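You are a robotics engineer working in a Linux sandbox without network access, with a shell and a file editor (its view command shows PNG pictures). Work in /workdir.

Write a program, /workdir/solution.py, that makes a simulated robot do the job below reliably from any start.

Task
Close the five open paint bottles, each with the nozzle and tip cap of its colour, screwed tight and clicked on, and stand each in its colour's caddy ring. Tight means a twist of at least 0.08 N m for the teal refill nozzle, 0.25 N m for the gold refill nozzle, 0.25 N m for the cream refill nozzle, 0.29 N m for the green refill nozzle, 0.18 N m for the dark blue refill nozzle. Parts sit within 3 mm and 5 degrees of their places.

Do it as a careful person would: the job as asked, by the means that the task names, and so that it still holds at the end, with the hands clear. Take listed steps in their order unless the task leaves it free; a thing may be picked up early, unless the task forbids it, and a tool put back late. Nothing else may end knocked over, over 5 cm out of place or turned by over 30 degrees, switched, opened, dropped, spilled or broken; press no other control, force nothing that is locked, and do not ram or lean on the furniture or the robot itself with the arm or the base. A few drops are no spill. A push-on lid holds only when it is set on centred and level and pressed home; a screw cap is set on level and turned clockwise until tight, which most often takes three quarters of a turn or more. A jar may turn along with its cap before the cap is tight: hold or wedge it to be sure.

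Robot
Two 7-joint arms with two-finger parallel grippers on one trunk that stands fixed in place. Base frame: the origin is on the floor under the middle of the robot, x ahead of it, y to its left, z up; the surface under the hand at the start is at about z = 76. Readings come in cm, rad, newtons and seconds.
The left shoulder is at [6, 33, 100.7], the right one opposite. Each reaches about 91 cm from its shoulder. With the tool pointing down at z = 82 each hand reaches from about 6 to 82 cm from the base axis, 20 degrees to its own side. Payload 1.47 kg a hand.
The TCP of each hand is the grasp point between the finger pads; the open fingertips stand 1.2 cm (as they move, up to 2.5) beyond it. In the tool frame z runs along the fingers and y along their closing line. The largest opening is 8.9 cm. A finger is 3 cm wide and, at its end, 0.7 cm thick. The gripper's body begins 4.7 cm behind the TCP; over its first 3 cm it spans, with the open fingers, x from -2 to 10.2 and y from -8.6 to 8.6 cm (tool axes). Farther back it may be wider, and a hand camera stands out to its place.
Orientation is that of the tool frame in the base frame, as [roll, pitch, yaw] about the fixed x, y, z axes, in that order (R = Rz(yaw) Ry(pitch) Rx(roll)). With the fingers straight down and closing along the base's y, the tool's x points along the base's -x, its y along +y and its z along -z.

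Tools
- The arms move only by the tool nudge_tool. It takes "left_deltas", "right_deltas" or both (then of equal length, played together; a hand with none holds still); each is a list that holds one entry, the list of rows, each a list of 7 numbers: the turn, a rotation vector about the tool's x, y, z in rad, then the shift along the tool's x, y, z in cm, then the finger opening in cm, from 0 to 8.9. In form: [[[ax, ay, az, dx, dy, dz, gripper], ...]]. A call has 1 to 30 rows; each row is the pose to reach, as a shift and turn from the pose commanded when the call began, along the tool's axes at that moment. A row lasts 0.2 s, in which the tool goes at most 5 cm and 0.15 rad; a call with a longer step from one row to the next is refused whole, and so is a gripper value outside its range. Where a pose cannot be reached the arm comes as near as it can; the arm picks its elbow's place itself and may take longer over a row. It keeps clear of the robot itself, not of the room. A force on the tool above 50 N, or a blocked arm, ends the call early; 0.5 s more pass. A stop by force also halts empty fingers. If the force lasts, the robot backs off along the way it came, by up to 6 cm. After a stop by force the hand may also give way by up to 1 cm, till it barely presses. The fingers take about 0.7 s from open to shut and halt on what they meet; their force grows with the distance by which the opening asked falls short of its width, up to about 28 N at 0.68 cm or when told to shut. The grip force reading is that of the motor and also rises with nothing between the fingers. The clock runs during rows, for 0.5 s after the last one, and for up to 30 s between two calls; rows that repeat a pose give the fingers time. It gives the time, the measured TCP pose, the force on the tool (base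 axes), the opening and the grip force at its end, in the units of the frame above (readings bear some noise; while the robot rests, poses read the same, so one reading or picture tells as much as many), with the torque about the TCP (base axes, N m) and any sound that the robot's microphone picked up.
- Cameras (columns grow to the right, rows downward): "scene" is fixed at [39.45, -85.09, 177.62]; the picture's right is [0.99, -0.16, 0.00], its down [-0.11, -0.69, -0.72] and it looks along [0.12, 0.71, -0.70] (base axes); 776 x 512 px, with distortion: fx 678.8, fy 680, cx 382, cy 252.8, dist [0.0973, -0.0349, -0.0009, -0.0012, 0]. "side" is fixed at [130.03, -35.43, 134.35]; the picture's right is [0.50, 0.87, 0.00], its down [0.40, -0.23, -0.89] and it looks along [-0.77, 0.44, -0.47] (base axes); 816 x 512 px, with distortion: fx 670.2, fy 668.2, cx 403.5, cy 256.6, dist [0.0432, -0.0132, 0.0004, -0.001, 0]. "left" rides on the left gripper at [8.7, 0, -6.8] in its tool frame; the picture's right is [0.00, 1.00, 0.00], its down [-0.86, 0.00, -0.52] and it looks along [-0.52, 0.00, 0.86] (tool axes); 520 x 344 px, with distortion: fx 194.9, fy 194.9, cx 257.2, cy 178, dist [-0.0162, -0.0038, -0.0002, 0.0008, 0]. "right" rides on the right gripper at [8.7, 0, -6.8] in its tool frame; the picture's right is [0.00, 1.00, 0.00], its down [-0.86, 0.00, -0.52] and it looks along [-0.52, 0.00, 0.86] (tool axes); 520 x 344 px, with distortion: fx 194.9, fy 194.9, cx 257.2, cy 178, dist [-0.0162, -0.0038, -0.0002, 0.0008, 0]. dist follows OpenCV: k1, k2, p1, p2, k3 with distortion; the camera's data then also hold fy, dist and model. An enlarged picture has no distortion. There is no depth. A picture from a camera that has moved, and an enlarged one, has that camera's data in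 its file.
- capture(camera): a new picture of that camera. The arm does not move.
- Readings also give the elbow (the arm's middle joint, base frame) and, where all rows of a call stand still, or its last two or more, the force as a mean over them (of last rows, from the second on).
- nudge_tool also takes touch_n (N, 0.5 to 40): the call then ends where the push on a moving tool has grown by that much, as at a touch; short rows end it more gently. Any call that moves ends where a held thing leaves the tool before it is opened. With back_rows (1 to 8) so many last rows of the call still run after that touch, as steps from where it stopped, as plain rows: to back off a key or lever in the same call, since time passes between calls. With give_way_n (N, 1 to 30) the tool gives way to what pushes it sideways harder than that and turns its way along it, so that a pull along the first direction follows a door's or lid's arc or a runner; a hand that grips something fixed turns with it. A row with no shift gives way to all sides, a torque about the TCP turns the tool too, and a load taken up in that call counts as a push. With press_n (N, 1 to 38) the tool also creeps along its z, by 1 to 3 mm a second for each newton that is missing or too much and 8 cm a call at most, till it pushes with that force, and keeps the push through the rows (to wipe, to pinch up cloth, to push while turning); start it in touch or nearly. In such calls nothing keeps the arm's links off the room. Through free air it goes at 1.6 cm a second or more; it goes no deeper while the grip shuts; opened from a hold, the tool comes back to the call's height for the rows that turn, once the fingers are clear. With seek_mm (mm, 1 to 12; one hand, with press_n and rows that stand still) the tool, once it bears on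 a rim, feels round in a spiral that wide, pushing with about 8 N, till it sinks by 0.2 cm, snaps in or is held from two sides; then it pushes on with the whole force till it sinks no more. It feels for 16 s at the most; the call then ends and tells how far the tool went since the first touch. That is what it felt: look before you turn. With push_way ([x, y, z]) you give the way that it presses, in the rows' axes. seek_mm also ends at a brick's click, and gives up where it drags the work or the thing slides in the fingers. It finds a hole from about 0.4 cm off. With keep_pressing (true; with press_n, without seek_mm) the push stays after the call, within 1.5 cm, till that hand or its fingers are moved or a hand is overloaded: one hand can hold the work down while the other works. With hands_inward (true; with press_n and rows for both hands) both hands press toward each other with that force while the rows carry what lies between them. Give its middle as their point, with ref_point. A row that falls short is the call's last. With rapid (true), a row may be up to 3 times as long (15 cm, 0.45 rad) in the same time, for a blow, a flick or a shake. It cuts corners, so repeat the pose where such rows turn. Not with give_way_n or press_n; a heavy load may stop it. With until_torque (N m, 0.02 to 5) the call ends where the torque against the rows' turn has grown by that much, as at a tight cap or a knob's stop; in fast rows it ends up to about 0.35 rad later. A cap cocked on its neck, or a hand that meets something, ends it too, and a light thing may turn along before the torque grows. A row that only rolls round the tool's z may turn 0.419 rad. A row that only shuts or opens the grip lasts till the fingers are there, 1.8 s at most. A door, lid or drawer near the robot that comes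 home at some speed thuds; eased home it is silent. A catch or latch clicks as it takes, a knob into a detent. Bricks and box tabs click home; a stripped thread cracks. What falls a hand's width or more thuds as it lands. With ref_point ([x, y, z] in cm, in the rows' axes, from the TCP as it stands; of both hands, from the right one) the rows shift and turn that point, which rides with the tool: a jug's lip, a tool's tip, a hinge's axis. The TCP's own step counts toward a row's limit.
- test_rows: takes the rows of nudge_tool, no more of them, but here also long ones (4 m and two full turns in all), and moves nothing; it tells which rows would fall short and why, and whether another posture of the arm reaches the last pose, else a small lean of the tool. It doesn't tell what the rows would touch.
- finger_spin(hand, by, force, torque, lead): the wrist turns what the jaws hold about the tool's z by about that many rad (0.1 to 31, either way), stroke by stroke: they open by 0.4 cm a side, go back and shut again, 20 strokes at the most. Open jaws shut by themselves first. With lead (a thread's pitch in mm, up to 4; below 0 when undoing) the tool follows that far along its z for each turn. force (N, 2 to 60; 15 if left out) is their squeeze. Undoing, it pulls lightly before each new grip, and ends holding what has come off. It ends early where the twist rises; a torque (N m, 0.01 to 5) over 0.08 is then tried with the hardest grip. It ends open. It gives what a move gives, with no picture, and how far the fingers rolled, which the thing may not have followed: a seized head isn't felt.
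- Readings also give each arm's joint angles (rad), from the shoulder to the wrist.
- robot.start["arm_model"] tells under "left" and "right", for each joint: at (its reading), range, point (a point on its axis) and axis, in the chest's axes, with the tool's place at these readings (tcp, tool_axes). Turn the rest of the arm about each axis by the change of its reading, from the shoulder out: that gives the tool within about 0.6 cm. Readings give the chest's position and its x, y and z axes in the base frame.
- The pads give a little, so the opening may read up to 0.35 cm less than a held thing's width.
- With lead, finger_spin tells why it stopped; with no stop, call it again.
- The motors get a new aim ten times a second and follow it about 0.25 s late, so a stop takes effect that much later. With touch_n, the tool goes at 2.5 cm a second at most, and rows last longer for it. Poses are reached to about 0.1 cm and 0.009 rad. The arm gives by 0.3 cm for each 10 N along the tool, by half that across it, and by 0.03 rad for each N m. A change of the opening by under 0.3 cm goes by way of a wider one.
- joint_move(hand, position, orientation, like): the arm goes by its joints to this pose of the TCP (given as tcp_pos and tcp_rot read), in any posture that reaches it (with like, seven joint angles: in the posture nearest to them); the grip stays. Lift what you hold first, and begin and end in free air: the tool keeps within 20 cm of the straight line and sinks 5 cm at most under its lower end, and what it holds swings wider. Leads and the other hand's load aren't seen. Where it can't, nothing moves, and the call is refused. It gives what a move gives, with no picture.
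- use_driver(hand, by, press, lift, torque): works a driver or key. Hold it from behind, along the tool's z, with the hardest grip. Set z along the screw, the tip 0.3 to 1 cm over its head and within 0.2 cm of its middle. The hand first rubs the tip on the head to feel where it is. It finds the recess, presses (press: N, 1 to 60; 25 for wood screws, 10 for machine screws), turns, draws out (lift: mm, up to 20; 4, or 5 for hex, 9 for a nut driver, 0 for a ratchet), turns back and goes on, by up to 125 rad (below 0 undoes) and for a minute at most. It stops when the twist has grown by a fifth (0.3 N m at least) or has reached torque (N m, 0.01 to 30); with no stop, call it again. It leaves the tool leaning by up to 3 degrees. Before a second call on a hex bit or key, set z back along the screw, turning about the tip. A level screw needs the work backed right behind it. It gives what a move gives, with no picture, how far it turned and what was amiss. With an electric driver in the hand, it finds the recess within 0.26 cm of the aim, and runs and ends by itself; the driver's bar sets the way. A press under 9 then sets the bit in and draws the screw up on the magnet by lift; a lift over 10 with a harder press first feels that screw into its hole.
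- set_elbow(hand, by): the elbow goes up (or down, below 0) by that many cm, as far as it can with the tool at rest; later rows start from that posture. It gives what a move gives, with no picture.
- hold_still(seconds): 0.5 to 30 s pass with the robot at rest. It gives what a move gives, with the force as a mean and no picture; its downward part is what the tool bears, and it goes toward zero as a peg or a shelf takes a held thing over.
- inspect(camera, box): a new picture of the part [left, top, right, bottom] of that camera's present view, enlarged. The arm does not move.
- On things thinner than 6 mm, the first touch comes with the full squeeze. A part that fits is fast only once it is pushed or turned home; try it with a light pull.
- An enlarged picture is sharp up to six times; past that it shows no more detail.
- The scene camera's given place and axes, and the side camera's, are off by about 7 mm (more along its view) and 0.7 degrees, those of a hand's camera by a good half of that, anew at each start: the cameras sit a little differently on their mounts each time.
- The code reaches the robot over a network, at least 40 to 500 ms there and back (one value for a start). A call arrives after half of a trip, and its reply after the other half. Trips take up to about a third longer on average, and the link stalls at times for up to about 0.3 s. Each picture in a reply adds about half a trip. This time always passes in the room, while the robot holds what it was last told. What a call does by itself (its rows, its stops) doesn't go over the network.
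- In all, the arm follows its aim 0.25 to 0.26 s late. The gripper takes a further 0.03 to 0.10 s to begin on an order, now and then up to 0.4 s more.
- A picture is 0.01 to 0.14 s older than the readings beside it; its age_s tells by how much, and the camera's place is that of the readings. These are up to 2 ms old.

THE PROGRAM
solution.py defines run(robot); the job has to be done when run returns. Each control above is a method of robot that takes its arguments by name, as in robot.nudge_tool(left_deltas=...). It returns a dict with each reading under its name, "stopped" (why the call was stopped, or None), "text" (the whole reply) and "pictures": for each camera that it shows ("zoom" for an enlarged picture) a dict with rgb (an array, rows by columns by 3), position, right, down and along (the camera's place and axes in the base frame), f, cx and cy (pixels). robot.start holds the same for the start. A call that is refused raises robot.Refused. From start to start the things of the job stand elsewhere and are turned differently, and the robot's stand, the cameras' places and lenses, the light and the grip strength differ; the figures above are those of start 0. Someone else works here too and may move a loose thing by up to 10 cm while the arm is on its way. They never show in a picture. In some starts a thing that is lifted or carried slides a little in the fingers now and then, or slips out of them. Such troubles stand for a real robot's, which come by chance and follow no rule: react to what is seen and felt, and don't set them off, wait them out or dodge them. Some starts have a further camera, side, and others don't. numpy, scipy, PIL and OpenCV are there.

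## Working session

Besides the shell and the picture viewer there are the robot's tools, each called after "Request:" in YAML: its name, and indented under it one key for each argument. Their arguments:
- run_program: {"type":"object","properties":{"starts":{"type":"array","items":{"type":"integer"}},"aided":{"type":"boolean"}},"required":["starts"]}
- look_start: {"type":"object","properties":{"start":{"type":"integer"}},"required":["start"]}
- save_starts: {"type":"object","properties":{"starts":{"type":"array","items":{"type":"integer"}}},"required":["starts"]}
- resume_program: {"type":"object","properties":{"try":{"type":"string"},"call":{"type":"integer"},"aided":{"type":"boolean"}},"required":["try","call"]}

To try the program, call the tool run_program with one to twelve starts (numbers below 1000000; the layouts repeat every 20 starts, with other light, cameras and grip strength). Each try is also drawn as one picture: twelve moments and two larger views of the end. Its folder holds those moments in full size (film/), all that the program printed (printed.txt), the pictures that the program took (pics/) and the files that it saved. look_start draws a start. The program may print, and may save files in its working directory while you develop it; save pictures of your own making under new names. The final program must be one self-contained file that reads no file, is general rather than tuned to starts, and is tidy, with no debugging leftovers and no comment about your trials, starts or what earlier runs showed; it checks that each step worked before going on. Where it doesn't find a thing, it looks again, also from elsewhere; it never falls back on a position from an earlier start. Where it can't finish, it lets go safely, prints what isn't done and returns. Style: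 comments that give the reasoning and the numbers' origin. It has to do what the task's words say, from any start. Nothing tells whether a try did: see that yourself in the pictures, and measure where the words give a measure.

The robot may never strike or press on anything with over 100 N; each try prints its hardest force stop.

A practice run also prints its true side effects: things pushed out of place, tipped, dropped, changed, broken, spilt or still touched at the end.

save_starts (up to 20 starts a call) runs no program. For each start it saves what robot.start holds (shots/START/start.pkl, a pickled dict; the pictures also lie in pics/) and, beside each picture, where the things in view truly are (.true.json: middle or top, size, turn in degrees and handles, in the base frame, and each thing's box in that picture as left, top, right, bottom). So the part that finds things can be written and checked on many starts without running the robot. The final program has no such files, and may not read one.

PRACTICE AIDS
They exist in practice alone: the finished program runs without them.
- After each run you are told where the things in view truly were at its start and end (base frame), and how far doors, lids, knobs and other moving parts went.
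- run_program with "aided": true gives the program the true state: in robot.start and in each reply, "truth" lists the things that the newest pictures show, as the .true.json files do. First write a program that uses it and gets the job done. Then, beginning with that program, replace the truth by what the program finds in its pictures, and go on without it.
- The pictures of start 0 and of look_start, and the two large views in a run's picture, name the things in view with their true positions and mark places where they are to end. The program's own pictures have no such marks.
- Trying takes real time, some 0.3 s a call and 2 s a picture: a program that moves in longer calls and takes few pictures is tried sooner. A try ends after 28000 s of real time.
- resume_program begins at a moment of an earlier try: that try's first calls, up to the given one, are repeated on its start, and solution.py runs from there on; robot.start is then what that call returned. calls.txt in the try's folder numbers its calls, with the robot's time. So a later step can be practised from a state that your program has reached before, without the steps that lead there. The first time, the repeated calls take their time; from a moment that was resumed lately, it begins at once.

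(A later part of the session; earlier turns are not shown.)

```bash
cd /workdir; wc -l src/*; cat src/00_head* src/10_kin* src/20_things*
```

```text
    18 src/00_head.py
   148 src/10_kin.py
   237 src/20_things.py
   249 src/30_vision.py
   189 src/40_find.py
   201 src/45_world.py
   141 src/50_body.py
   186 src/55_eyes.py
   392 src/60_plan.py
   450 src/70_job.py
  2211 total
from contextlib import suppress
from itertools import product

import cv2
import numpy as np
from scipy import ndimage
from scipy.spatial.distance import cdist
from scipy.spatial.transform import Rotation

UP = np.array([0., 0., 1.])
TURNS = np.radians(np.arange(0, 360, 15))
HANDS = ('left', 'right')
CAMERA_AT = np.array([8.7, 0, -6.8])
CAMERA_AXES = np.array([[0, 1, 0], [-.8558, 0, -.5173], [-.5173, 0, .8558]]).T
NO_BALLS = np.zeros((0, 4))
COLOURS = ('teal', 'gold', 'cream', 'green', 'dark blue')
TABLE = 76.
WIDE_OPEN = 8.9
# ---------------------------------------------------------------- geometry

def unit(v):
    v = np.asarray(v, float)
    return v / np.maximum(np.linalg.norm(v, axis=-1, keepdims=True), 1e-9)


def norm(v):
    return np.linalg.norm(v, axis=-1)


def apply(R, v):
    return (R @ np.asarray(v, float)[..., None])[..., 0]


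def inverse(R):
    return np.swapaxes(R, -1, -2)


def rotation(w):
    """Rotation matrices of rotation vectors, in any batch shape."""
    w = np.array(w, float)
    return Rotation.from_rotvec(w.reshape(-1, 3)).as_matrix().reshape(w.shape + (3,))


def rotvec(R):
    q = Rotation.from_matrix(np.array(R).reshape(-1, 3, 3))
    return q.as_rotvec().reshape(np.shape(R)[:-1])


def euler(R):
    """Roll, pitch and yaw; yaw comes last, from what is left, so that it is right at any pitch."""
    roll, pitch = np.arctan2(R[2, 1], R[2, 2]), np.arcsin(np.clip(-R[2, 0], -1, 1))
    rest = R @ (rotation([0, pitch, 0]) @ rotation([roll, 0, 0])).T
    return np.array([roll, pitch, np.arctan2(rest[1, 0], rest[0, 0])])


def heading(yaw):
    return np.stack([np.cos(yaw), np.sin(yaw), 0 * yaw], -1)


def swing(a, b):
    """The shortest rotation that takes direction a to direction b."""
    c = np.cross(a, b)
    return rotation(unit(c) * np.arctan2(norm(c), np.sum(a * b, -1))[..., None])


def tool_axes(yaw, lean, roll=0.):
    """Tool leaning from straight down toward `yaw`; with no roll its camera is on that side."""
    yaw, lean, roll = (np.asarray(a, float)[..., None] for a in np.broadcast_arrays(yaw, lean, roll))
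    return (rotation(UP * yaw) @ rotation([0, -1, 0] * lean) @ np.diag([1., -1, -1])
            @ rotation(UP * roll))


def frame(axis, side):
    """Axes whose z is `axis` and whose y is nearest to `side`."""
    x = unit(np.cross(side, axis))
    return np.stack([x, np.cross(axis, x), axis], -1)


def between(p0, R0, p1, R1, s, axis=UP, long=False):
    """Poses at the fractions s of a straight move; s becomes the last batch axis. `axis`, in the tool
    frame, swings the shortest way while the tool rolls about it, the long way round if asked."""
    s = np.asarray(s)[:, None]
    tilt = swing(apply(R0, axis), apply(R1, axis))
    roll = rotvec(inverse(tilt @ R0) @ R1) @ axis
    roll = (roll - 2 * np.pi * np.sign(roll) * long)[..., None, None]
    return (p0[..., None, :] + s * (p1 - p0)[..., None, :],
            rotation(s * rotvec(tilt)[..., None, :]) @ R0[..., None, :, :] @ rotation(s * roll * axis))


class Arm:
    """Kinematics of one arm, from the model that the robot gives; works on batches."""

    def __init__(self, start, hand):
        model = start['arm_model'][hand]
        chest, origin = np.array(start['chest axes']).T, np.array(start['chest position'])
        self.side = 1 if hand == 'left' else -1
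        self.at, self.range = np.array(model['at']), np.array(model['range'])
        self.points = np.array(model['point']) @ chest.T + origin
        self.axes = unit(np.array(model['axis']) @ chest.T)
        self.tcp = chest @ model['tcp'] + origin
        self.tool = Rotation.from_matrix(chest @ np.array(model['tool_axes']).T).as_matrix()
        self.skew = np.cross(np.eye(3), self.axes[:, None, :])
        self.shoulder = self.points[0]

    def forward(self, q):
        """TCP, tool axes, and each joint's point and axis."""
        q = np.asarray(q, float)
        R, t = np.broadcast_to(np.eye(3), q.shape[:-1] + (3, 3)), np.zeros(q.shape[:-1] + (3,))
        points, axes = [], []
        for i, K in enumerate(self.skew):
            points.append(R @ self.points[i] + t)
            axes.append(R @ self.axes[i])
            a = (q[..., i] - self.at[i])[..., None, None]
            R = R @ (np.eye(3) + np.sin(a) * K + (1 - np.cos(a)) * (K @ K))
            t = points[-1] - R @ self.points[i]
        return R @ self.tcp + t, R @ self.tool, np.stack(points, -2), np.stack(axes, -2)

    def _step(self, q, p, R, drift=0.):
        """One least-motion step toward a pose (30 cm count as one radian), and the error before it."""
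        tcp, now, points, axes = self.forward(q)
        turn = .5 * np.cross(inverse(now), inverse(R)).sum(-2)
        J = inverse(np.concatenate([np.cross(axes, tcp[..., None, :] - points) / 30, axes], -1))
        error = np.concatenate([(p - tcp) / 30, turn], -1)
        drift = drift + 0 * q
        wanted = (error - apply(J, drift))[..., None]
        dq = drift + (inverse(J) @ np.linalg.solve(J @ inverse(J) + 1e-3 * np.eye(6), wanted))[..., 0]
        dq *= np.minimum(1, .5 / (np.abs(dq).max(-1, keepdims=True) + 1e-9))
        flipped = np.sum(now * R, (-1, -2)) < 0
        return np.clip(q + dq, self.range[:, 0] + .04, self.range[:, 1] - .04), norm(error) + flipped

    def strain(self, q):
        """How awkward a posture is: joints near their ends, the elbow low, inward or stretched."""
        elbow = self.forward(q)[2][..., 3, :] - self.shoulder
        spare = np.minimum(q - self.range[:, 0], self.range[:, 1] - q)
        return (20 * (np.maximum(.4 - spare, 0) ** 2).sum(-1) + np.maximum(14 - elbow[..., 2], 0) / 8
                + np.maximum(-self.side * elbow[..., 1] - 6, 0) / 15 + self.stretch(q))

    @staticmethod
    def stretch(q):
        """The cost of a straight elbow: under 0.5 rad the arm can hardly reach any farther."""
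        return np.interp(q[..., 3], [0, .6, .8], [10, .4, 0])

    def postures(self, p, R):
        """Several postures for each pose (last batch axis), and their strain: inf where out of reach."""
        p, R = p[..., None, :], R[..., None, :, :]
        seeds = np.array([[0, .1, 0, 1.7, 0, 1.3, 0], [-.7, .4, .8, 1.8, -.5, 1.2, 0],
                          [-.7, .5, .8, 2.1, -1.7, 1., 0], [.5, .4, -.6, 2.1, 1.7, 1., 0],
                          [0, .3, 0, 1.9, 0, -.3, 0]]) + 0 * p[..., :1]
        out = p - self.shoulder
        seeds[..., 0] -= self.side * np.arctan2(out[..., 1], out[..., 0])
        rest = inverse(self.forward(seeds)[1]) @ R
        seeds[..., 6] = -self.side * np.arctan2(rest[..., 1, 0] - rest[..., 0, 1], rest[..., 0, 0] + rest[..., 1, 1])
        q = seeds = np.clip(seeds, self.range[:, 0] + .4, self.range[:, 1] - .4)
        for i in range(20):
            q, error = self._step(q, p, R, .15 * (seeds - q) * (i < 13))
        return q, np.where(error < .004, self.strain(q), np.inf)

    def follow(self, q, P, R):
        """The postures along rows of poses, tracked with least joint motion as the arm does it."""
        path, ok = [], True
        for k in range(P.shape[-2]):
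            for _ in range(4):
                q, error = self._step(q, P[..., k, :], R[..., k, :, :])
            path.append(q)
            ok = ok & (error < .006)
        return np.stack(path, -2), ok
# ---------------------------------------------------------------- things and the robot's body

class Shape:
    """A solid of revolution, given by its outline (radius, height) from the bottom centre on.

    The first `black` segments are black, the others have the thing's colour. `marks` are heights
    on the axis where that colour is seen from above; `lying` is the axis's tilt when it lies.
    """
    CELL, RIM = .02, 1.

    def __init__(self, outline, marks, lying=90, black=0):
        self.outline = V = np.array(outline, float)
        self.radius, self.height = V.max(0)
        self.marks, self.lying, self.black = np.array(marks), np.radians(lying), black
        along = np.diff(V, axis=0)
        self.normals = N = unit(along[:, ::-1] * [1, -1])
        circles, sides = [], []
        for j in range(1, len(N)):
            if N[j - 1, 0] * N[j, 1] > N[j - 1, 1] * N[j, 0]:
                count = int(2 * np.pi * V[j, 0] / (.1 + .14 * V[j, 0]))
                circles += [(j, 2 * np.pi * (k + .5) / count) for k in range(count)]
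            if N[j, 0] > .1:
                count = int(np.ceil(norm(along[j]) / (.1 + .14 * V[j, 0])))
                sides += [(j, (k + .5) / count, sign) for k in range(count) for sign in (-1, 1)]
        self.circles, self.sides = np.array(circles).T, np.array(sides).T
        filled = np.zeros((int((self.height + 2 * self.RIM) / self.CELL),
                           int((self.radius + self.RIM) / self.CELL)), np.uint8)
        cv2.fillPoly(filled, [np.int32(np.round((V + [0, self.RIM]) / self.CELL))], 1)
        self.field = self.CELL * (ndimage.distance_transform_edt(1 - filled)
                                  - ndimage.distance_transform_edt(filled))

    def distance(self, r, h):
        """Signed distance from the surface."""
        rows, columns = self.field.shape
        i, j = (h + self.RIM) / self.CELL, r / self.CELL
        ci, cj = np.clip(i, 0, rows - 1), np.minimum(j, columns - 1)
        return self.field[np.int32(ci + .5), np.int32(cj + .5)] + self.CELL * np.hypot(i - ci, j - cj)

    def contour(self, eye):
        """Edges seen from `eye`, which lies in the x-z plane: points, outward directions, blackness."""
        V, N = self.outline, self.normals
        j, angle = self.circles[0].astype(int), self.circles[1]
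        out = heading(angle)
        X = out * V[j, :1] + UP * V[j, 1:]
        below, above = (out * N[k, :1] + UP * N[k, 1:] for k in (j - 1, j))
        seen_below, seen_above = (np.sum(n * (eye - X), 1) > 0 for n in (below, above))
        border = seen_below & seen_above & (j == self.black)
        across = unit(np.cross(np.cross(UP, out), X - eye))
        outward = np.where(border[:, None], out, below + above)
        across *= np.sign(np.sum(across * outward, 1))[:, None]
        keep = border | (seen_below != seen_above)
        black = np.where(seen_above, j, j - 1) < self.black

        k, part, sign = self.sides[0].astype(int), self.sides[1], self.sides[2]
        r, h = (V[k] + part[:, None] * (V[k + 1] - V[k])).T
        cos = (r - N[k, 1] / N[k, 0] * (eye[2] - h)) / max(eye[0], 1e-6)
        out, grazed = heading(sign * np.arccos(np.clip(cos, -1, 1))), np.abs(cos) < 1
        return (np.r_[X[keep], (out * r[:, None] + UP * h[:, None])[grazed]],
                np.r_[across[keep], (out * N[k, :1] + UP * N[k, 1:])[grazed]],
                np.r_[black[keep], (k < self.black)[grazed]])


# Outlines in cm, measured on enlarged side views of the parts.
SHAPES = {
    'bottle': Shape([(0, 0), (2., 0), (2.14, .15), (2.14, 9.3), (2., 10.05), (1.73, 10.58), (1.34, 10.96),
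                     (.94, 11.05), (.94, 12.15), (.79, 12.15), (.79, 11), (0, 11)], marks=[1.5, 3, 4.5, 6, 7.5]),
    'nozzle': Shape([(0, 0), (1.28, 0), (1.28, 1.13), (1.24, 1.43), (1.07, 1.53), (.59, 1.55), (.59, 2.57),
                     (.345, 2.6), (.175, 4.2), (0, 4.2)], marks=[1.9, 2.2, 2.5], lying=111, black=4),
    'cap': Shape([(0, 0), (.61, 0), (.61, 2.), (.47, 2.2), (0, 2.2)], marks=[.7, 1.1, 1.5]),
    'ring': Shape([(2.36, 0), (2.74, 0), (2.74, 3.12), (2.38, 3.12), (2.36, 0)], marks=[]),
}


class Thing:
    """A part with whatever sits on it. Its pose is in the base frame, or in the tool frame while held."""

    def __init__(self, kind, colour, foot, axis=UP):
        self.kind, self.colour, self.shape = kind, colour, SHAPES[kind]
        self.foot, self.axis = np.array(foot, float), unit(axis)
        self.parts = {kind: 0.}
        self.hand = self.gripped = None

    def __str__(self):
        return f'{self.colour} {self.kind}'

    def at(self, h):
        return self.foot + np.multiply.outer(h, self.axis)

    @property
    def height(self):
        return max(h + SHAPES[kind].height for kind, h in self.parts.items())

    @property
    def middle(self):
        return self.at(self.shape.height / 2)

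    @property
    def tilt(self):
        return np.degrees(np.arccos(np.clip(self.axis[2], -1, 1)))

    def copy(self, foot=None, axis=None):
        twin = Thing(self.kind, self.colour, self.foot if foot is None else foot,
                     self.axis if axis is None else axis)
        twin.parts, twin.hand = dict(self.parts), self.hand
        return twin

    def bounds(self):
        return self.at(self.height / 2), float(np.hypot(self.height / 2, self.shape.radius))

    def distance(self, X):
        X = X - self.foot
        h = np.einsum('...i,...i', X, self.axis)
        r = np.sqrt(np.maximum(np.einsum('...i,...i', X, X) - h * h, 0))
        return np.min([SHAPES[kind].distance(r, h - base) for kind, base in self.parts.items()], 0)

    def balls(self):
        """Spheres (x, y, z, radius) that fill the thing."""
        rows = [(*self.at(base + h), r) for kind, base in self.parts.items() for h, r in BALLS[kind]]
        return np.array(rows)

    def contour(self, eye):
        """The edges that `eye` sees of the thing itself: points, outward directions, blackness."""
        toward = eye - self.foot
        out = unit(toward - (toward @ self.axis) * self.axis + 1e-6 * np.cross(self.axis, [.6, .8, 0]))
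        frame = np.array([out, np.cross(self.axis, out), self.axis])
        pieces = []
        for kind, base in self.parts.items():
            X, across, black = SHAPES[kind].contour(frame @ toward - base * UP)
            pieces.append((X @ frame + self.at(base), across @ frame, black))
        X, across, black = (np.concatenate(a) for a in zip(*pieces))
        steps = np.geomspace(.1, self.height, 22)[:, None, None]
        seen = self.distance(X + .03 * across + steps * unit(eye - X)).min(0) > -.025
        return X[seen], across[seen], black[seen]


class Balls:
    """An obstacle made of spheres (x, y, z, radius)."""

    def __init__(self, balls):
        self.centres, self.radii = balls[:, :3], balls[:, 3]

    def bounds(self):
        centre = (self.centres.min(0) + self.centres.max(0)) / 2
        return centre, float(np.max(norm(self.centres - centre) + self.radii))

    def distance(self, X):
        return np.concatenate([(cdist(part, self.centres) - self.radii).min(1) for part in np.array_split(X, len(X) // 2000 + 1)])


class Box:
    """A box. Where it only has to hide things, it counts as smaller by `doubt` all round."""

    def __init__(self, middle, axes, size, doubt):
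        self.middle, self.axes, self.half, self.doubt = middle, axes, np.array(size) / 2, doubt
        self.top = middle[2] + self.half[2]

    def distance(self, X):
        d = np.abs((X - self.middle) @ self.axes) - self.half
        return norm(np.maximum(d, 0)) + np.minimum(d.max(-1), 0)

    def inset(self, X):
        """How far inside the box's outline, seen from above, points are."""
        return (self.half[:2] - np.abs((X[..., :2] - self.middle[:2]) @ self.axes[:2, :2])).min(-1)

    def hides(self, eye, X):
        start, rays = (eye - self.middle) @ self.axes, (X - eye) @ self.axes + 1e-9
        half = self.half - self.doubt
        one, two = (-half - start) / rays, (half - start) / rays
        return np.maximum(np.minimum(one, two).max(-1), 0) < np.minimum(np.maximum(one, two).min(-1), 1)


def upright_box(middle, yaw, length, width, bottom, top):
    return Box(np.r_[middle[:2], (bottom + top) / 2], rotation(UP * yaw), (length, width, top - bottom), .25)


BALLS = {'bottle': [(2.2, 2.2), (4.4, 2.2), (6.6, 2.2), (8.8, 2.2), (11.3, .95)],
         'nozzle': [(.9, 1.2), (2.1, .6), (3.2, .3), (4., .2)],
         'cap': [(.6, .63), (1.6, .63)],
         'ring': [(1., 2.6)]}


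def fingertip(gap):
    """How far the tips stand beyond the TCP: the fingers swing on links 5 cm long."""
    return -2.5 + np.sqrt(25 - (gap / 2 - 1) ** 2)


def gripper_balls(gap):
    """Spheres that cover the gripper, in the tool frame; the first PAD_BALLS are the two pads."""
    tip, y = fingertip(gap), gap / 2
    pads = [(x, y + .35, tip - z, .36) for x in (-1.25, -.42, .42, 1.25) for z in (.35, 1.1, 1.9, 2.8, 3.7)]
    pads += [(x, y + w, tip - .05, .05) for x in (-1.55, 1.55) for w in (.05, .65)]
    pivot = np.array([0, y + 1, tip - 4.6])
    knuckle = np.array([0, np.interp(gap, [0, 2.5, 5.5, 8.9], [4.6, 5.8, 7., 8.]),
                        np.interp(gap, [0, 2.5, 5.5, 8.9], [-4.4, -4.9, -5.8, -7.2])])
    links = [(x, y + .8, tip - z, .58) for x in (-.3, .3) for z in (1.35, 2.3, 3.3)]
    links += [(x, *(pivot + s * ([0, 1.3, -5.5] - pivot))[1:], .65) for x in (-.8, .8) for s in (0, .35, .7)]
    links += [(*(pivot + s * (knuckle - pivot)), .85) for s in (.33, .66, 1)]
    links += [(*(knuckle + s * ([0, 4, -8.5] - knuckle)), .9) for s in (.33, .66)]
    links += [(.5, 2.7, -7.1, 2.6), (.5, 2.5, -10.2, 3), (0, 1.2, -13.3, 3.7),
              (-4.1, .5, -9.4, 1.7), (-4.1, .5, -11, 1.7)]
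    body = [(.5, 0, -7.1, 2.6), (0, 0, -16, 4), (0, 0, -19, 4.2), (5, 0, -11.4, 1.4), (7, 0, -10, 1.3), (9.3, 0, -8.1, 1.8)]
    pads, links, mirror = np.array(pads), np.array(links), [1, -1, 1, 1]
    return np.r_[pads, pads * mirror, links, links * mirror, body]


PAD_BALLS = 48


def pad_boxes(p, R, gap):
    return [Box(p + R @ [0, side * (gap / 2 + .35), fingertip(gap) - 2], R, (3.2, .7, 4), 0) for side in (-1, 1)]


def carried(balls, p, R):
    """Spheres given in a tool frame, at a batch of tool poses."""
    centres = p[..., None, :] + balls[..., :3] @ inverse(R)
    return np.concatenate([centres, balls[..., 3:] + 0 * centres[..., :1]], -1)


def arm_balls(arm, q):
    """Spheres that cover the arm's links; the joint housings bulge along the joints' axes."""
    _, _, P, A = arm.forward(q)
    shoulder, upper, elbow, wrist, flange = (P[..., i, :] for i in (0, 2, 3, 4, 6))
    forearm = wrist + A[..., 4, :] * np.sum((elbow - wrist) * A[..., 4, :], -1, keepdims=True)
    balls = [(wrist + s * A[..., 5, :], 5) for s in (-4, 4)] + [(flange, 5), (flange + (wrist - flange) / 2, 5)]
    balls += [(wrist + s * (forearm - wrist), 5.5) for s in (.2, .4, .6, .8)]
    balls += [(elbow + s * A[..., 3, :], 6) for s in (-4, 4)]
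    balls += [(shoulder + s * (upper - shoulder), 6.5) for s in (.8, .45, 0)]
    return np.stack([np.concatenate([c, r + 0 * c[..., :1]], -1) for c, r in balls], -2)


def hidden(eye, X, balls):
    """Whether a sphere lies between the eye and each point."""
    rays, centres = X - eye[..., None, :], balls[..., :3] - eye[..., None, :]
    length = norm(rays)[..., None]
    along = (rays / length) @ inverse(centres)
    room = (balls[..., 3] ** 2 - np.sum(centres ** 2, -1))[..., None, :]
    return ((along ** 2 + room > 0) & (along > 0) & (along < length) & (room < 0)).any(-1)
```

```bash
cd /workdir; cat src/30_vision*
```

```text
# ---------------------------------------------------------------- measuring in pictures

def ramp(x, low, high):
    return np.clip((x - low) / (high - low), 0, 1)


def tones(rgb):
    """Log red/green, log blue/green and log brightness; the offset tames noise in the dark."""
    L = np.log(rgb + 10)
    return np.stack([L[..., 0] - L[..., 1], L[..., 2] - L[..., 1], L.mean(-1)], -1)


def likeness(colour, tone, lit=False):
    """0 to 1: how well tones, taken relative to the grey table, match a colour. Shade and gloss move
    a colour along a ray from grey, so each test is a wedge round that ray. Shaded cream
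    looks like wood, so `lit` asks for cream that is about as bright as the table."""
    red, blue, light = tone[..., 0], tone[..., 1], tone[..., 2]
    if colour == 'teal':
        return ramp(-red, .2, .5) * ramp(np.abs(blue - .08), .4, .2)
    if colour == 'green':
        return ramp(-blue, .2, .5) * ramp(-red, .06, .22)
    if colour == 'gold':
        return ramp(-blue, .33, .55) * ramp(red, .12, .25) * ramp(-blue - 1.3 * red, -.04, .14)
    if colour == 'cream':
        hue = ramp(-blue, .09, .17) * ramp(-blue, .42, .3) * ramp(red, -.02, .05) * ramp(red + .1 * light, .27, .2)
        return hue * ramp(light, -.5, -.05) if lit else hue
    dark = ramp(-light, .5, 1.) * ramp(red, -.35, -.15)
    return dark * (ramp(blue, -.05, .12) if colour == 'dark blue' else ramp(blue, -.45, -.2))


class PoseError:
    """Shift (cm) and turn (rad) of a camera from where it is said to be, in its own axes."""

    def __init__(self, shift, turn):
        self.value, self.doubt = np.zeros(6), np.r_[shift, turn, turn, turn]


class View:
    """An undistorted picture of a hand's camera, with the robot's state when it was taken."""

    def __init__(self, picture, hand, gap, mount, stance, tools, body, pads, walls):
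        self.rgb = cv2.GaussianBlur(np.ascontiguousarray(picture['rgb']), (0, 0), .6)
        self.origin = np.array(picture['position'], float)
        self.axes = Rotation.from_matrix(np.array([picture[k] for k in ('right', 'down', 'along')]).T).as_matrix()
        self.f, self.centre = picture['f'], np.array([picture['cx'], picture['cy']])
        self.size = np.array(self.rgb.shape[1::-1])
        self.hand, self.gap, self.mount, self.stance, self.tools = hand, gap, mount, stance, tools
        self.pads, self.walls = pads, walls
        depth = (body[:, :3] - self.origin) @ self.axes[:, 2]
        margin = self.f * (2 * body[:, 3:] + 1) / np.maximum(depth, .01)[:, None]
        self.body = body[(depth > 0) & (np.abs(self.pixels(body[:, :3]) - self.size / 2) < self.size / 2 + margin).all(1)]
        # Exposure and white balance change from picture to picture; table and mat are the grey card.
        tone = tones(np.float32(self.rgb[::5, ::5])).reshape(-1, 3)
        self.grey = np.float32([0, 0, 5.05])
        for width in (.3, .15):
            grey = tone[(np.abs(tone - self.grey) < [width, width, .8]).all(1)]
            if len(grey) > 200:
                self.grey = np.median(grey, 0)

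    def camera(self):
        """The camera's place and axes, corrected for the errors of its mount and of the arm's stance."""
        error = self.mount.value + self.stance.value
        return self.origin + self.axes @ error[:3], self.axes @ rotation(error[3:])

    def pixels(self, X):
        eye, axes = self.camera()
        X = (X - eye) @ axes
        return self.centre + self.f * X[..., :2] / np.maximum(X[..., 2:], .01)

    def shows(self, X, balls=NO_BALLS):
        """Whether points are in the picture, and not behind the robot, a wall or one of the spheres."""
        uv, eye = self.pixels(X), self.camera()[0]
        seen = ((uv > 2) & (uv < self.size - 3)).all(-1)
        seen[seen] = ~hidden(eye, X[seen], np.r_[self.body, balls])
        for wall in self.pads + self.walls:
            seen &= ~wall.hides(eye, X)
        return seen

    def sample(self, uv):
        return np.float32(cv2.remap(self.rgb, np.float32(uv), None, cv2.INTER_LINEAR, borderMode=cv2.BORDER_REPLICATE))

    def matches(self, colours, rgb, lit=False):
        tone = tones(rgb) - self.grey
        # Cream in full light is overexposed, which bleaches it to pale yellow.
        bleached = (rgb[..., 0] > 249) & (rgb[..., 1] > 235) & (rgb[..., 2] < 238)
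        return [np.maximum(likeness(colour, tone, lit), bleached & (colour == 'cream')) for colour in colours]

    def place(self, thing):
        """The thing in the base frame at the time of the picture, and the axes its pose is given in."""
        p, R = self.tools[thing.hand] if thing.hand else (np.zeros(3), np.eye(3))
        return thing.copy(p + R @ thing.foot, R @ thing.axis), R


class Edges:
    """What one view says about a thing: along each normal of its expected contour, where edges are."""

    def __init__(self, thing, view, reach, others):
        held, (thing, frame), (eye, axes) = bool(thing.hand), view.place(thing), view.camera()
        self.view, self.count = view, 0
        if not (np.abs(view.pixels(thing.at([0, thing.height / 2, thing.height])) / view.size - .5) < .6).all(1).any():
            return
        X, across, black = thing.contour(eye)
        seen = view.shows(X + .05 * across, others)
        X, across, black = X[seen], across[seen], black[seen]
        self.count, self.share = len(X), seen.mean()
        if not self.count:
            return
        local, normal = (X - eye) @ axes, across @ axes
        gain = view.f / local[:, 2:] / norm(normal[:, :2])[:, None]
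        self.scale = view.f / local[:, 2].mean()
        # Pixels along the normal for each cm and rad that the thing, or the camera, moves.
        self.by_thing = gain * np.c_[across @ frame, np.cross(X - thing.middle, across) @ frame]
        self.by_camera = -gain * np.c_[normal, np.cross(local, normal)]
        span = int(max(reach, .2) * self.scale) + 9
        self.offsets = np.arange(-span, span + 1.)
        uv = view.pixels(X)[:, None] + self.offsets[:, None] * unit(normal[:, None, :2])
        rgb = view.sample(uv)
        shaded, coloured = view.matches(('black', thing.colour), rgb)
        # Between the fingers it may be too dark for any colour.
        inside = np.where(black[:, None], shaded, np.maximum(coloured, .6 * held * shaded))
        # Shadows change brightness alone, so a change of hue counts threefold.
        change = np.gradient(rgb, axis=1)
        slope = norm(3 * change - 2 * change.mean(-1, keepdims=True)) + 1e-3
        peak = (slope / ndimage.maximum_filter1d(slope, 5, axis=1)) ** 4
        # Seen along its axis, a thing's glossy wall mirrors the table and loses its own colour.
        glancing = ramp(norm(np.cross(unit(X - eye), thing.axis)), .45, .25)
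        within = np.maximum(ndimage.maximum_filter1d(inside, 5, axis=1, origin=2), .7 * glancing[:, None])
        beyond = ndimage.minimum_filter1d(inside, 4, axis=1, origin=-2)
        # In deep shade all is dark; a dark thing then stands out by being darker still.
        dark = black | (thing.colour == 'dark blue')
        light = np.log(rgb.mean(-1) + 10)
        beyond[dark] *= ramp(np.roll(light, -3, 1) - np.roll(light, 3, 1), .5, .1)[dark]
        faint = np.minimum(12, 3 + .1 * rgb.mean(-1))
        self.strength = peak * slope ** 2 / (slope ** 2 + faint ** 2) * (.1 + .9 * within * (1 - .85 * beyond))
        self.black, self.normal, self.around = black, unit(normal[:, :2]), light[:, span + 3 + int(.1 * self.scale)]

    def nearest(self, expected, width):
        """The edge near the expected offset on each normal, and how far to trust it."""
        width = np.hypot(width * self.scale, 1.1)
        weight = self.strength * np.exp(-.5 * ((self.offsets - expected[:, None]) / width) ** 2)
        total = weight.sum(1) + 1e-6
        return weight @ self.offsets / total, total / (total + .4)

    def agreement(self):
        """0 to 1: how much of the contour has a fitting edge within a millimetre or so, beyond what the
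        texture just outside would give by chance. The weakest side counts extra, for a straight edge of
        something else fits one or two sides only."""
        near = 1.1 + .06 * self.scale
        hits, chance = (self.strength[:, np.abs(self.offsets - shift) <= near].max(1) for shift in (0, 2 * near + 2.5))
        hits = np.maximum(hits - chance, 0)
        sides = np.maximum(self.normal @ heading(np.arange(8) * np.pi / 4)[:, :2].T, 0) ** 2
        sides = np.c_[sides, self.black]
        return hits.mean() ** .6 * np.min((hits @ sides + hits.mean()) / (sides.sum(0) + 1)) ** .4


def fit(things, views, reach, doubt, others=NO_BALLS, errors=()):
    """Move things till their contours and the pictures agree (least squares, coarse to fine).

    `reach` is how far off (cm) the contours may be at first. `doubt` holds the prior's standard
    deviations for the shift (cm) and the turn (rad), along the axes the things' poses are given in.
    `errors` lists camera pose errors to solve for as well.
    """
    errors = list(dict.fromkeys(errors))
    slot = {error: 6 * (len(things) + i) + np.arange(6) for i, error in enumerate(errors)}
    doubts = np.broadcast_to(doubt, (len(things), 6))
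    prior = 1 / np.concatenate([*doubts, *(error.doubt for error in errors)]) ** 2
    total = np.concatenate([0 * doubts.ravel(), *(error.value for error in errors)])
    for reach in (reach, reach / 2.5, reach / 6):
        rows = []
        for view in views:
            balls = [view.place(thing)[0].balls() for thing in things]
            for i, thing in enumerate(things):
                edges = Edges(thing, view, reach, np.concatenate([others, *balls[:i], *balls[i + 1:]]))
                if edges.count > 5:
                    slots = [slot[error] for error in (view.mount, view.stance) if error in slot]
                    rows.append((edges, np.concatenate([6 * i + np.arange(6), *slots]),
                                 np.hstack([edges.by_thing] + [edges.by_camera] * len(slots))))
        step, swell = np.zeros(len(prior)), np.zeros(len(rows))
        for width in reach * np.array([.6, .5, .4, .3, .2, .15]):
            H, g = np.diag(prior), -prior * total
            for k, (edges, index, J) in enumerate(rows):
                expected = J @ step[index]
                offset, trust = edges.nearest(expected + swell[k], width)
                # Neighbouring edge points err together: 1.5 px each, and 0.4 mm for the outline itself.
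                weight = trust / (1.5 ** 2 + (.04 * edges.scale) ** 2)
                # Blur and gloss swell or shrink a whole contour by a little; that says nothing of its pose.
                share = weight / (weight.sum() + 1 / (.3 + .02 * edges.scale) ** 2)
                swell[k] = share @ (offset - expected)
                weighted = (J - share @ J).T * weight
                H[np.ix_(index, index)] += weighted @ J
                g[index] += weighted @ offset
            step = np.linalg.solve(H, g)
        total += step
        for thing, change in zip(things, step.reshape(-1, 6)):
            middle, thing.axis = thing.middle + change[:3], rotation(change[3:]) @ thing.axis
            thing.foot = middle - thing.axis * thing.shape.height / 2
        for error, index in slot.items():
            error.value = total[index]


def tint(thing, view, edges, others):
    """0 to 1: how well a thing, given in the base frame, has its colour."""
    marks = thing.at(thing.shape.marks)
    # Gloss runs along the axis, so look to either side of it too.
    aside = .35 * unit(np.cross(thing.axis, thing.foot - view.origin))
    marks = np.r_[marks, marks + aside, marks - aside]
    marks = marks[view.shows(marks, others)]
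    if not len(marks) and thing.kind != 'nozzle':
        return .6
    own, doubtful = 0, 1
    if len(marks) and edges.black.mean() < .68:
        own = np.sort(view.matches([thing.colour], view.sample(view.pixels(marks)[None]), True), None)[-3:].mean()
        doubtful = ramp(view.grey[2] - np.median(edges.around), .3, .6)
    if thing.kind != 'nozzle' or not edges.black.any():
        return own
    # In the shade, or with only its collar in sight, a nozzle's colour is neither proved nor
    # disproved. It is then told from other dark things by a collar that is black all over.
    core = (thing.at([.3, .6])[:, None] + .8 * heading(TURNS[::2]) @ frame(thing.axis, aside).T).reshape(-1, 3)
    core = core[view.shows(core, others)]
    if len(core) < 6:
        return max(own, .3 * doubtful)
    brightest = np.percentile(tones(view.sample(view.pixels(core)[None]))[..., 2], 90)
    return max(own, .6 * doubtful * ramp(np.percentile(edges.around[edges.black], 25) - brightest, .1, .5))


def rate(thing, views, fixed=NO_BALLS, beside=()):
    """How well contour and colour are borne out (0 to 1), and how many views' worth of it is in sight."""
    scores, shares = [], []
    for view in views:
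        others = np.concatenate([fixed] + [view.place(other)[0].balls() for other in beside])
        edges = Edges(thing, view, 0, others)
        if edges.count > 5 and edges.share > .25:
            colour = 1 if thing.hand else tint(thing, view, edges, others)
            scores.append(edges.agreement() * (.15 + .85 * min(1, 1.3 * colour)))
            shares.append(edges.share)
    return (np.average(scores, weights=shares), sum(shares)) if shares else (0., 0.)


def groove(cap, view):
    """How clearly a dark line runs round a cap near its top, and near its foot: 0.06 to 0.15 for the
    groove that is 0.45 cm from the closed end, under 0.04 for none. It doesn't show along the axis."""
    cap = view.place(cap)[0]
    side, h = np.cross(cap.axis, unit(view.origin - cap.middle)), np.arange(.15, 2.06, .02)
    X = cap.at(h)[:, None] + cap.shape.radius * heading(np.linspace(-.8, .8, 13)) @ frame(cap.axis, side).T
    light = tones(view.sample(view.pixels(X)))[..., 2]
    valley = np.clip(np.minimum(light[:-8], light[8:]) - light[4:-4], 0, .15)
    seen = view.shows(X[4:-4].reshape(-1, 3)).reshape(valley.shape) & (norm(side) > .5)
    depth = np.mean(valley * seen, 1)
    return depth[h[4:-4] > 1.5].max(), depth[h[4:-4] < .7].max()
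```

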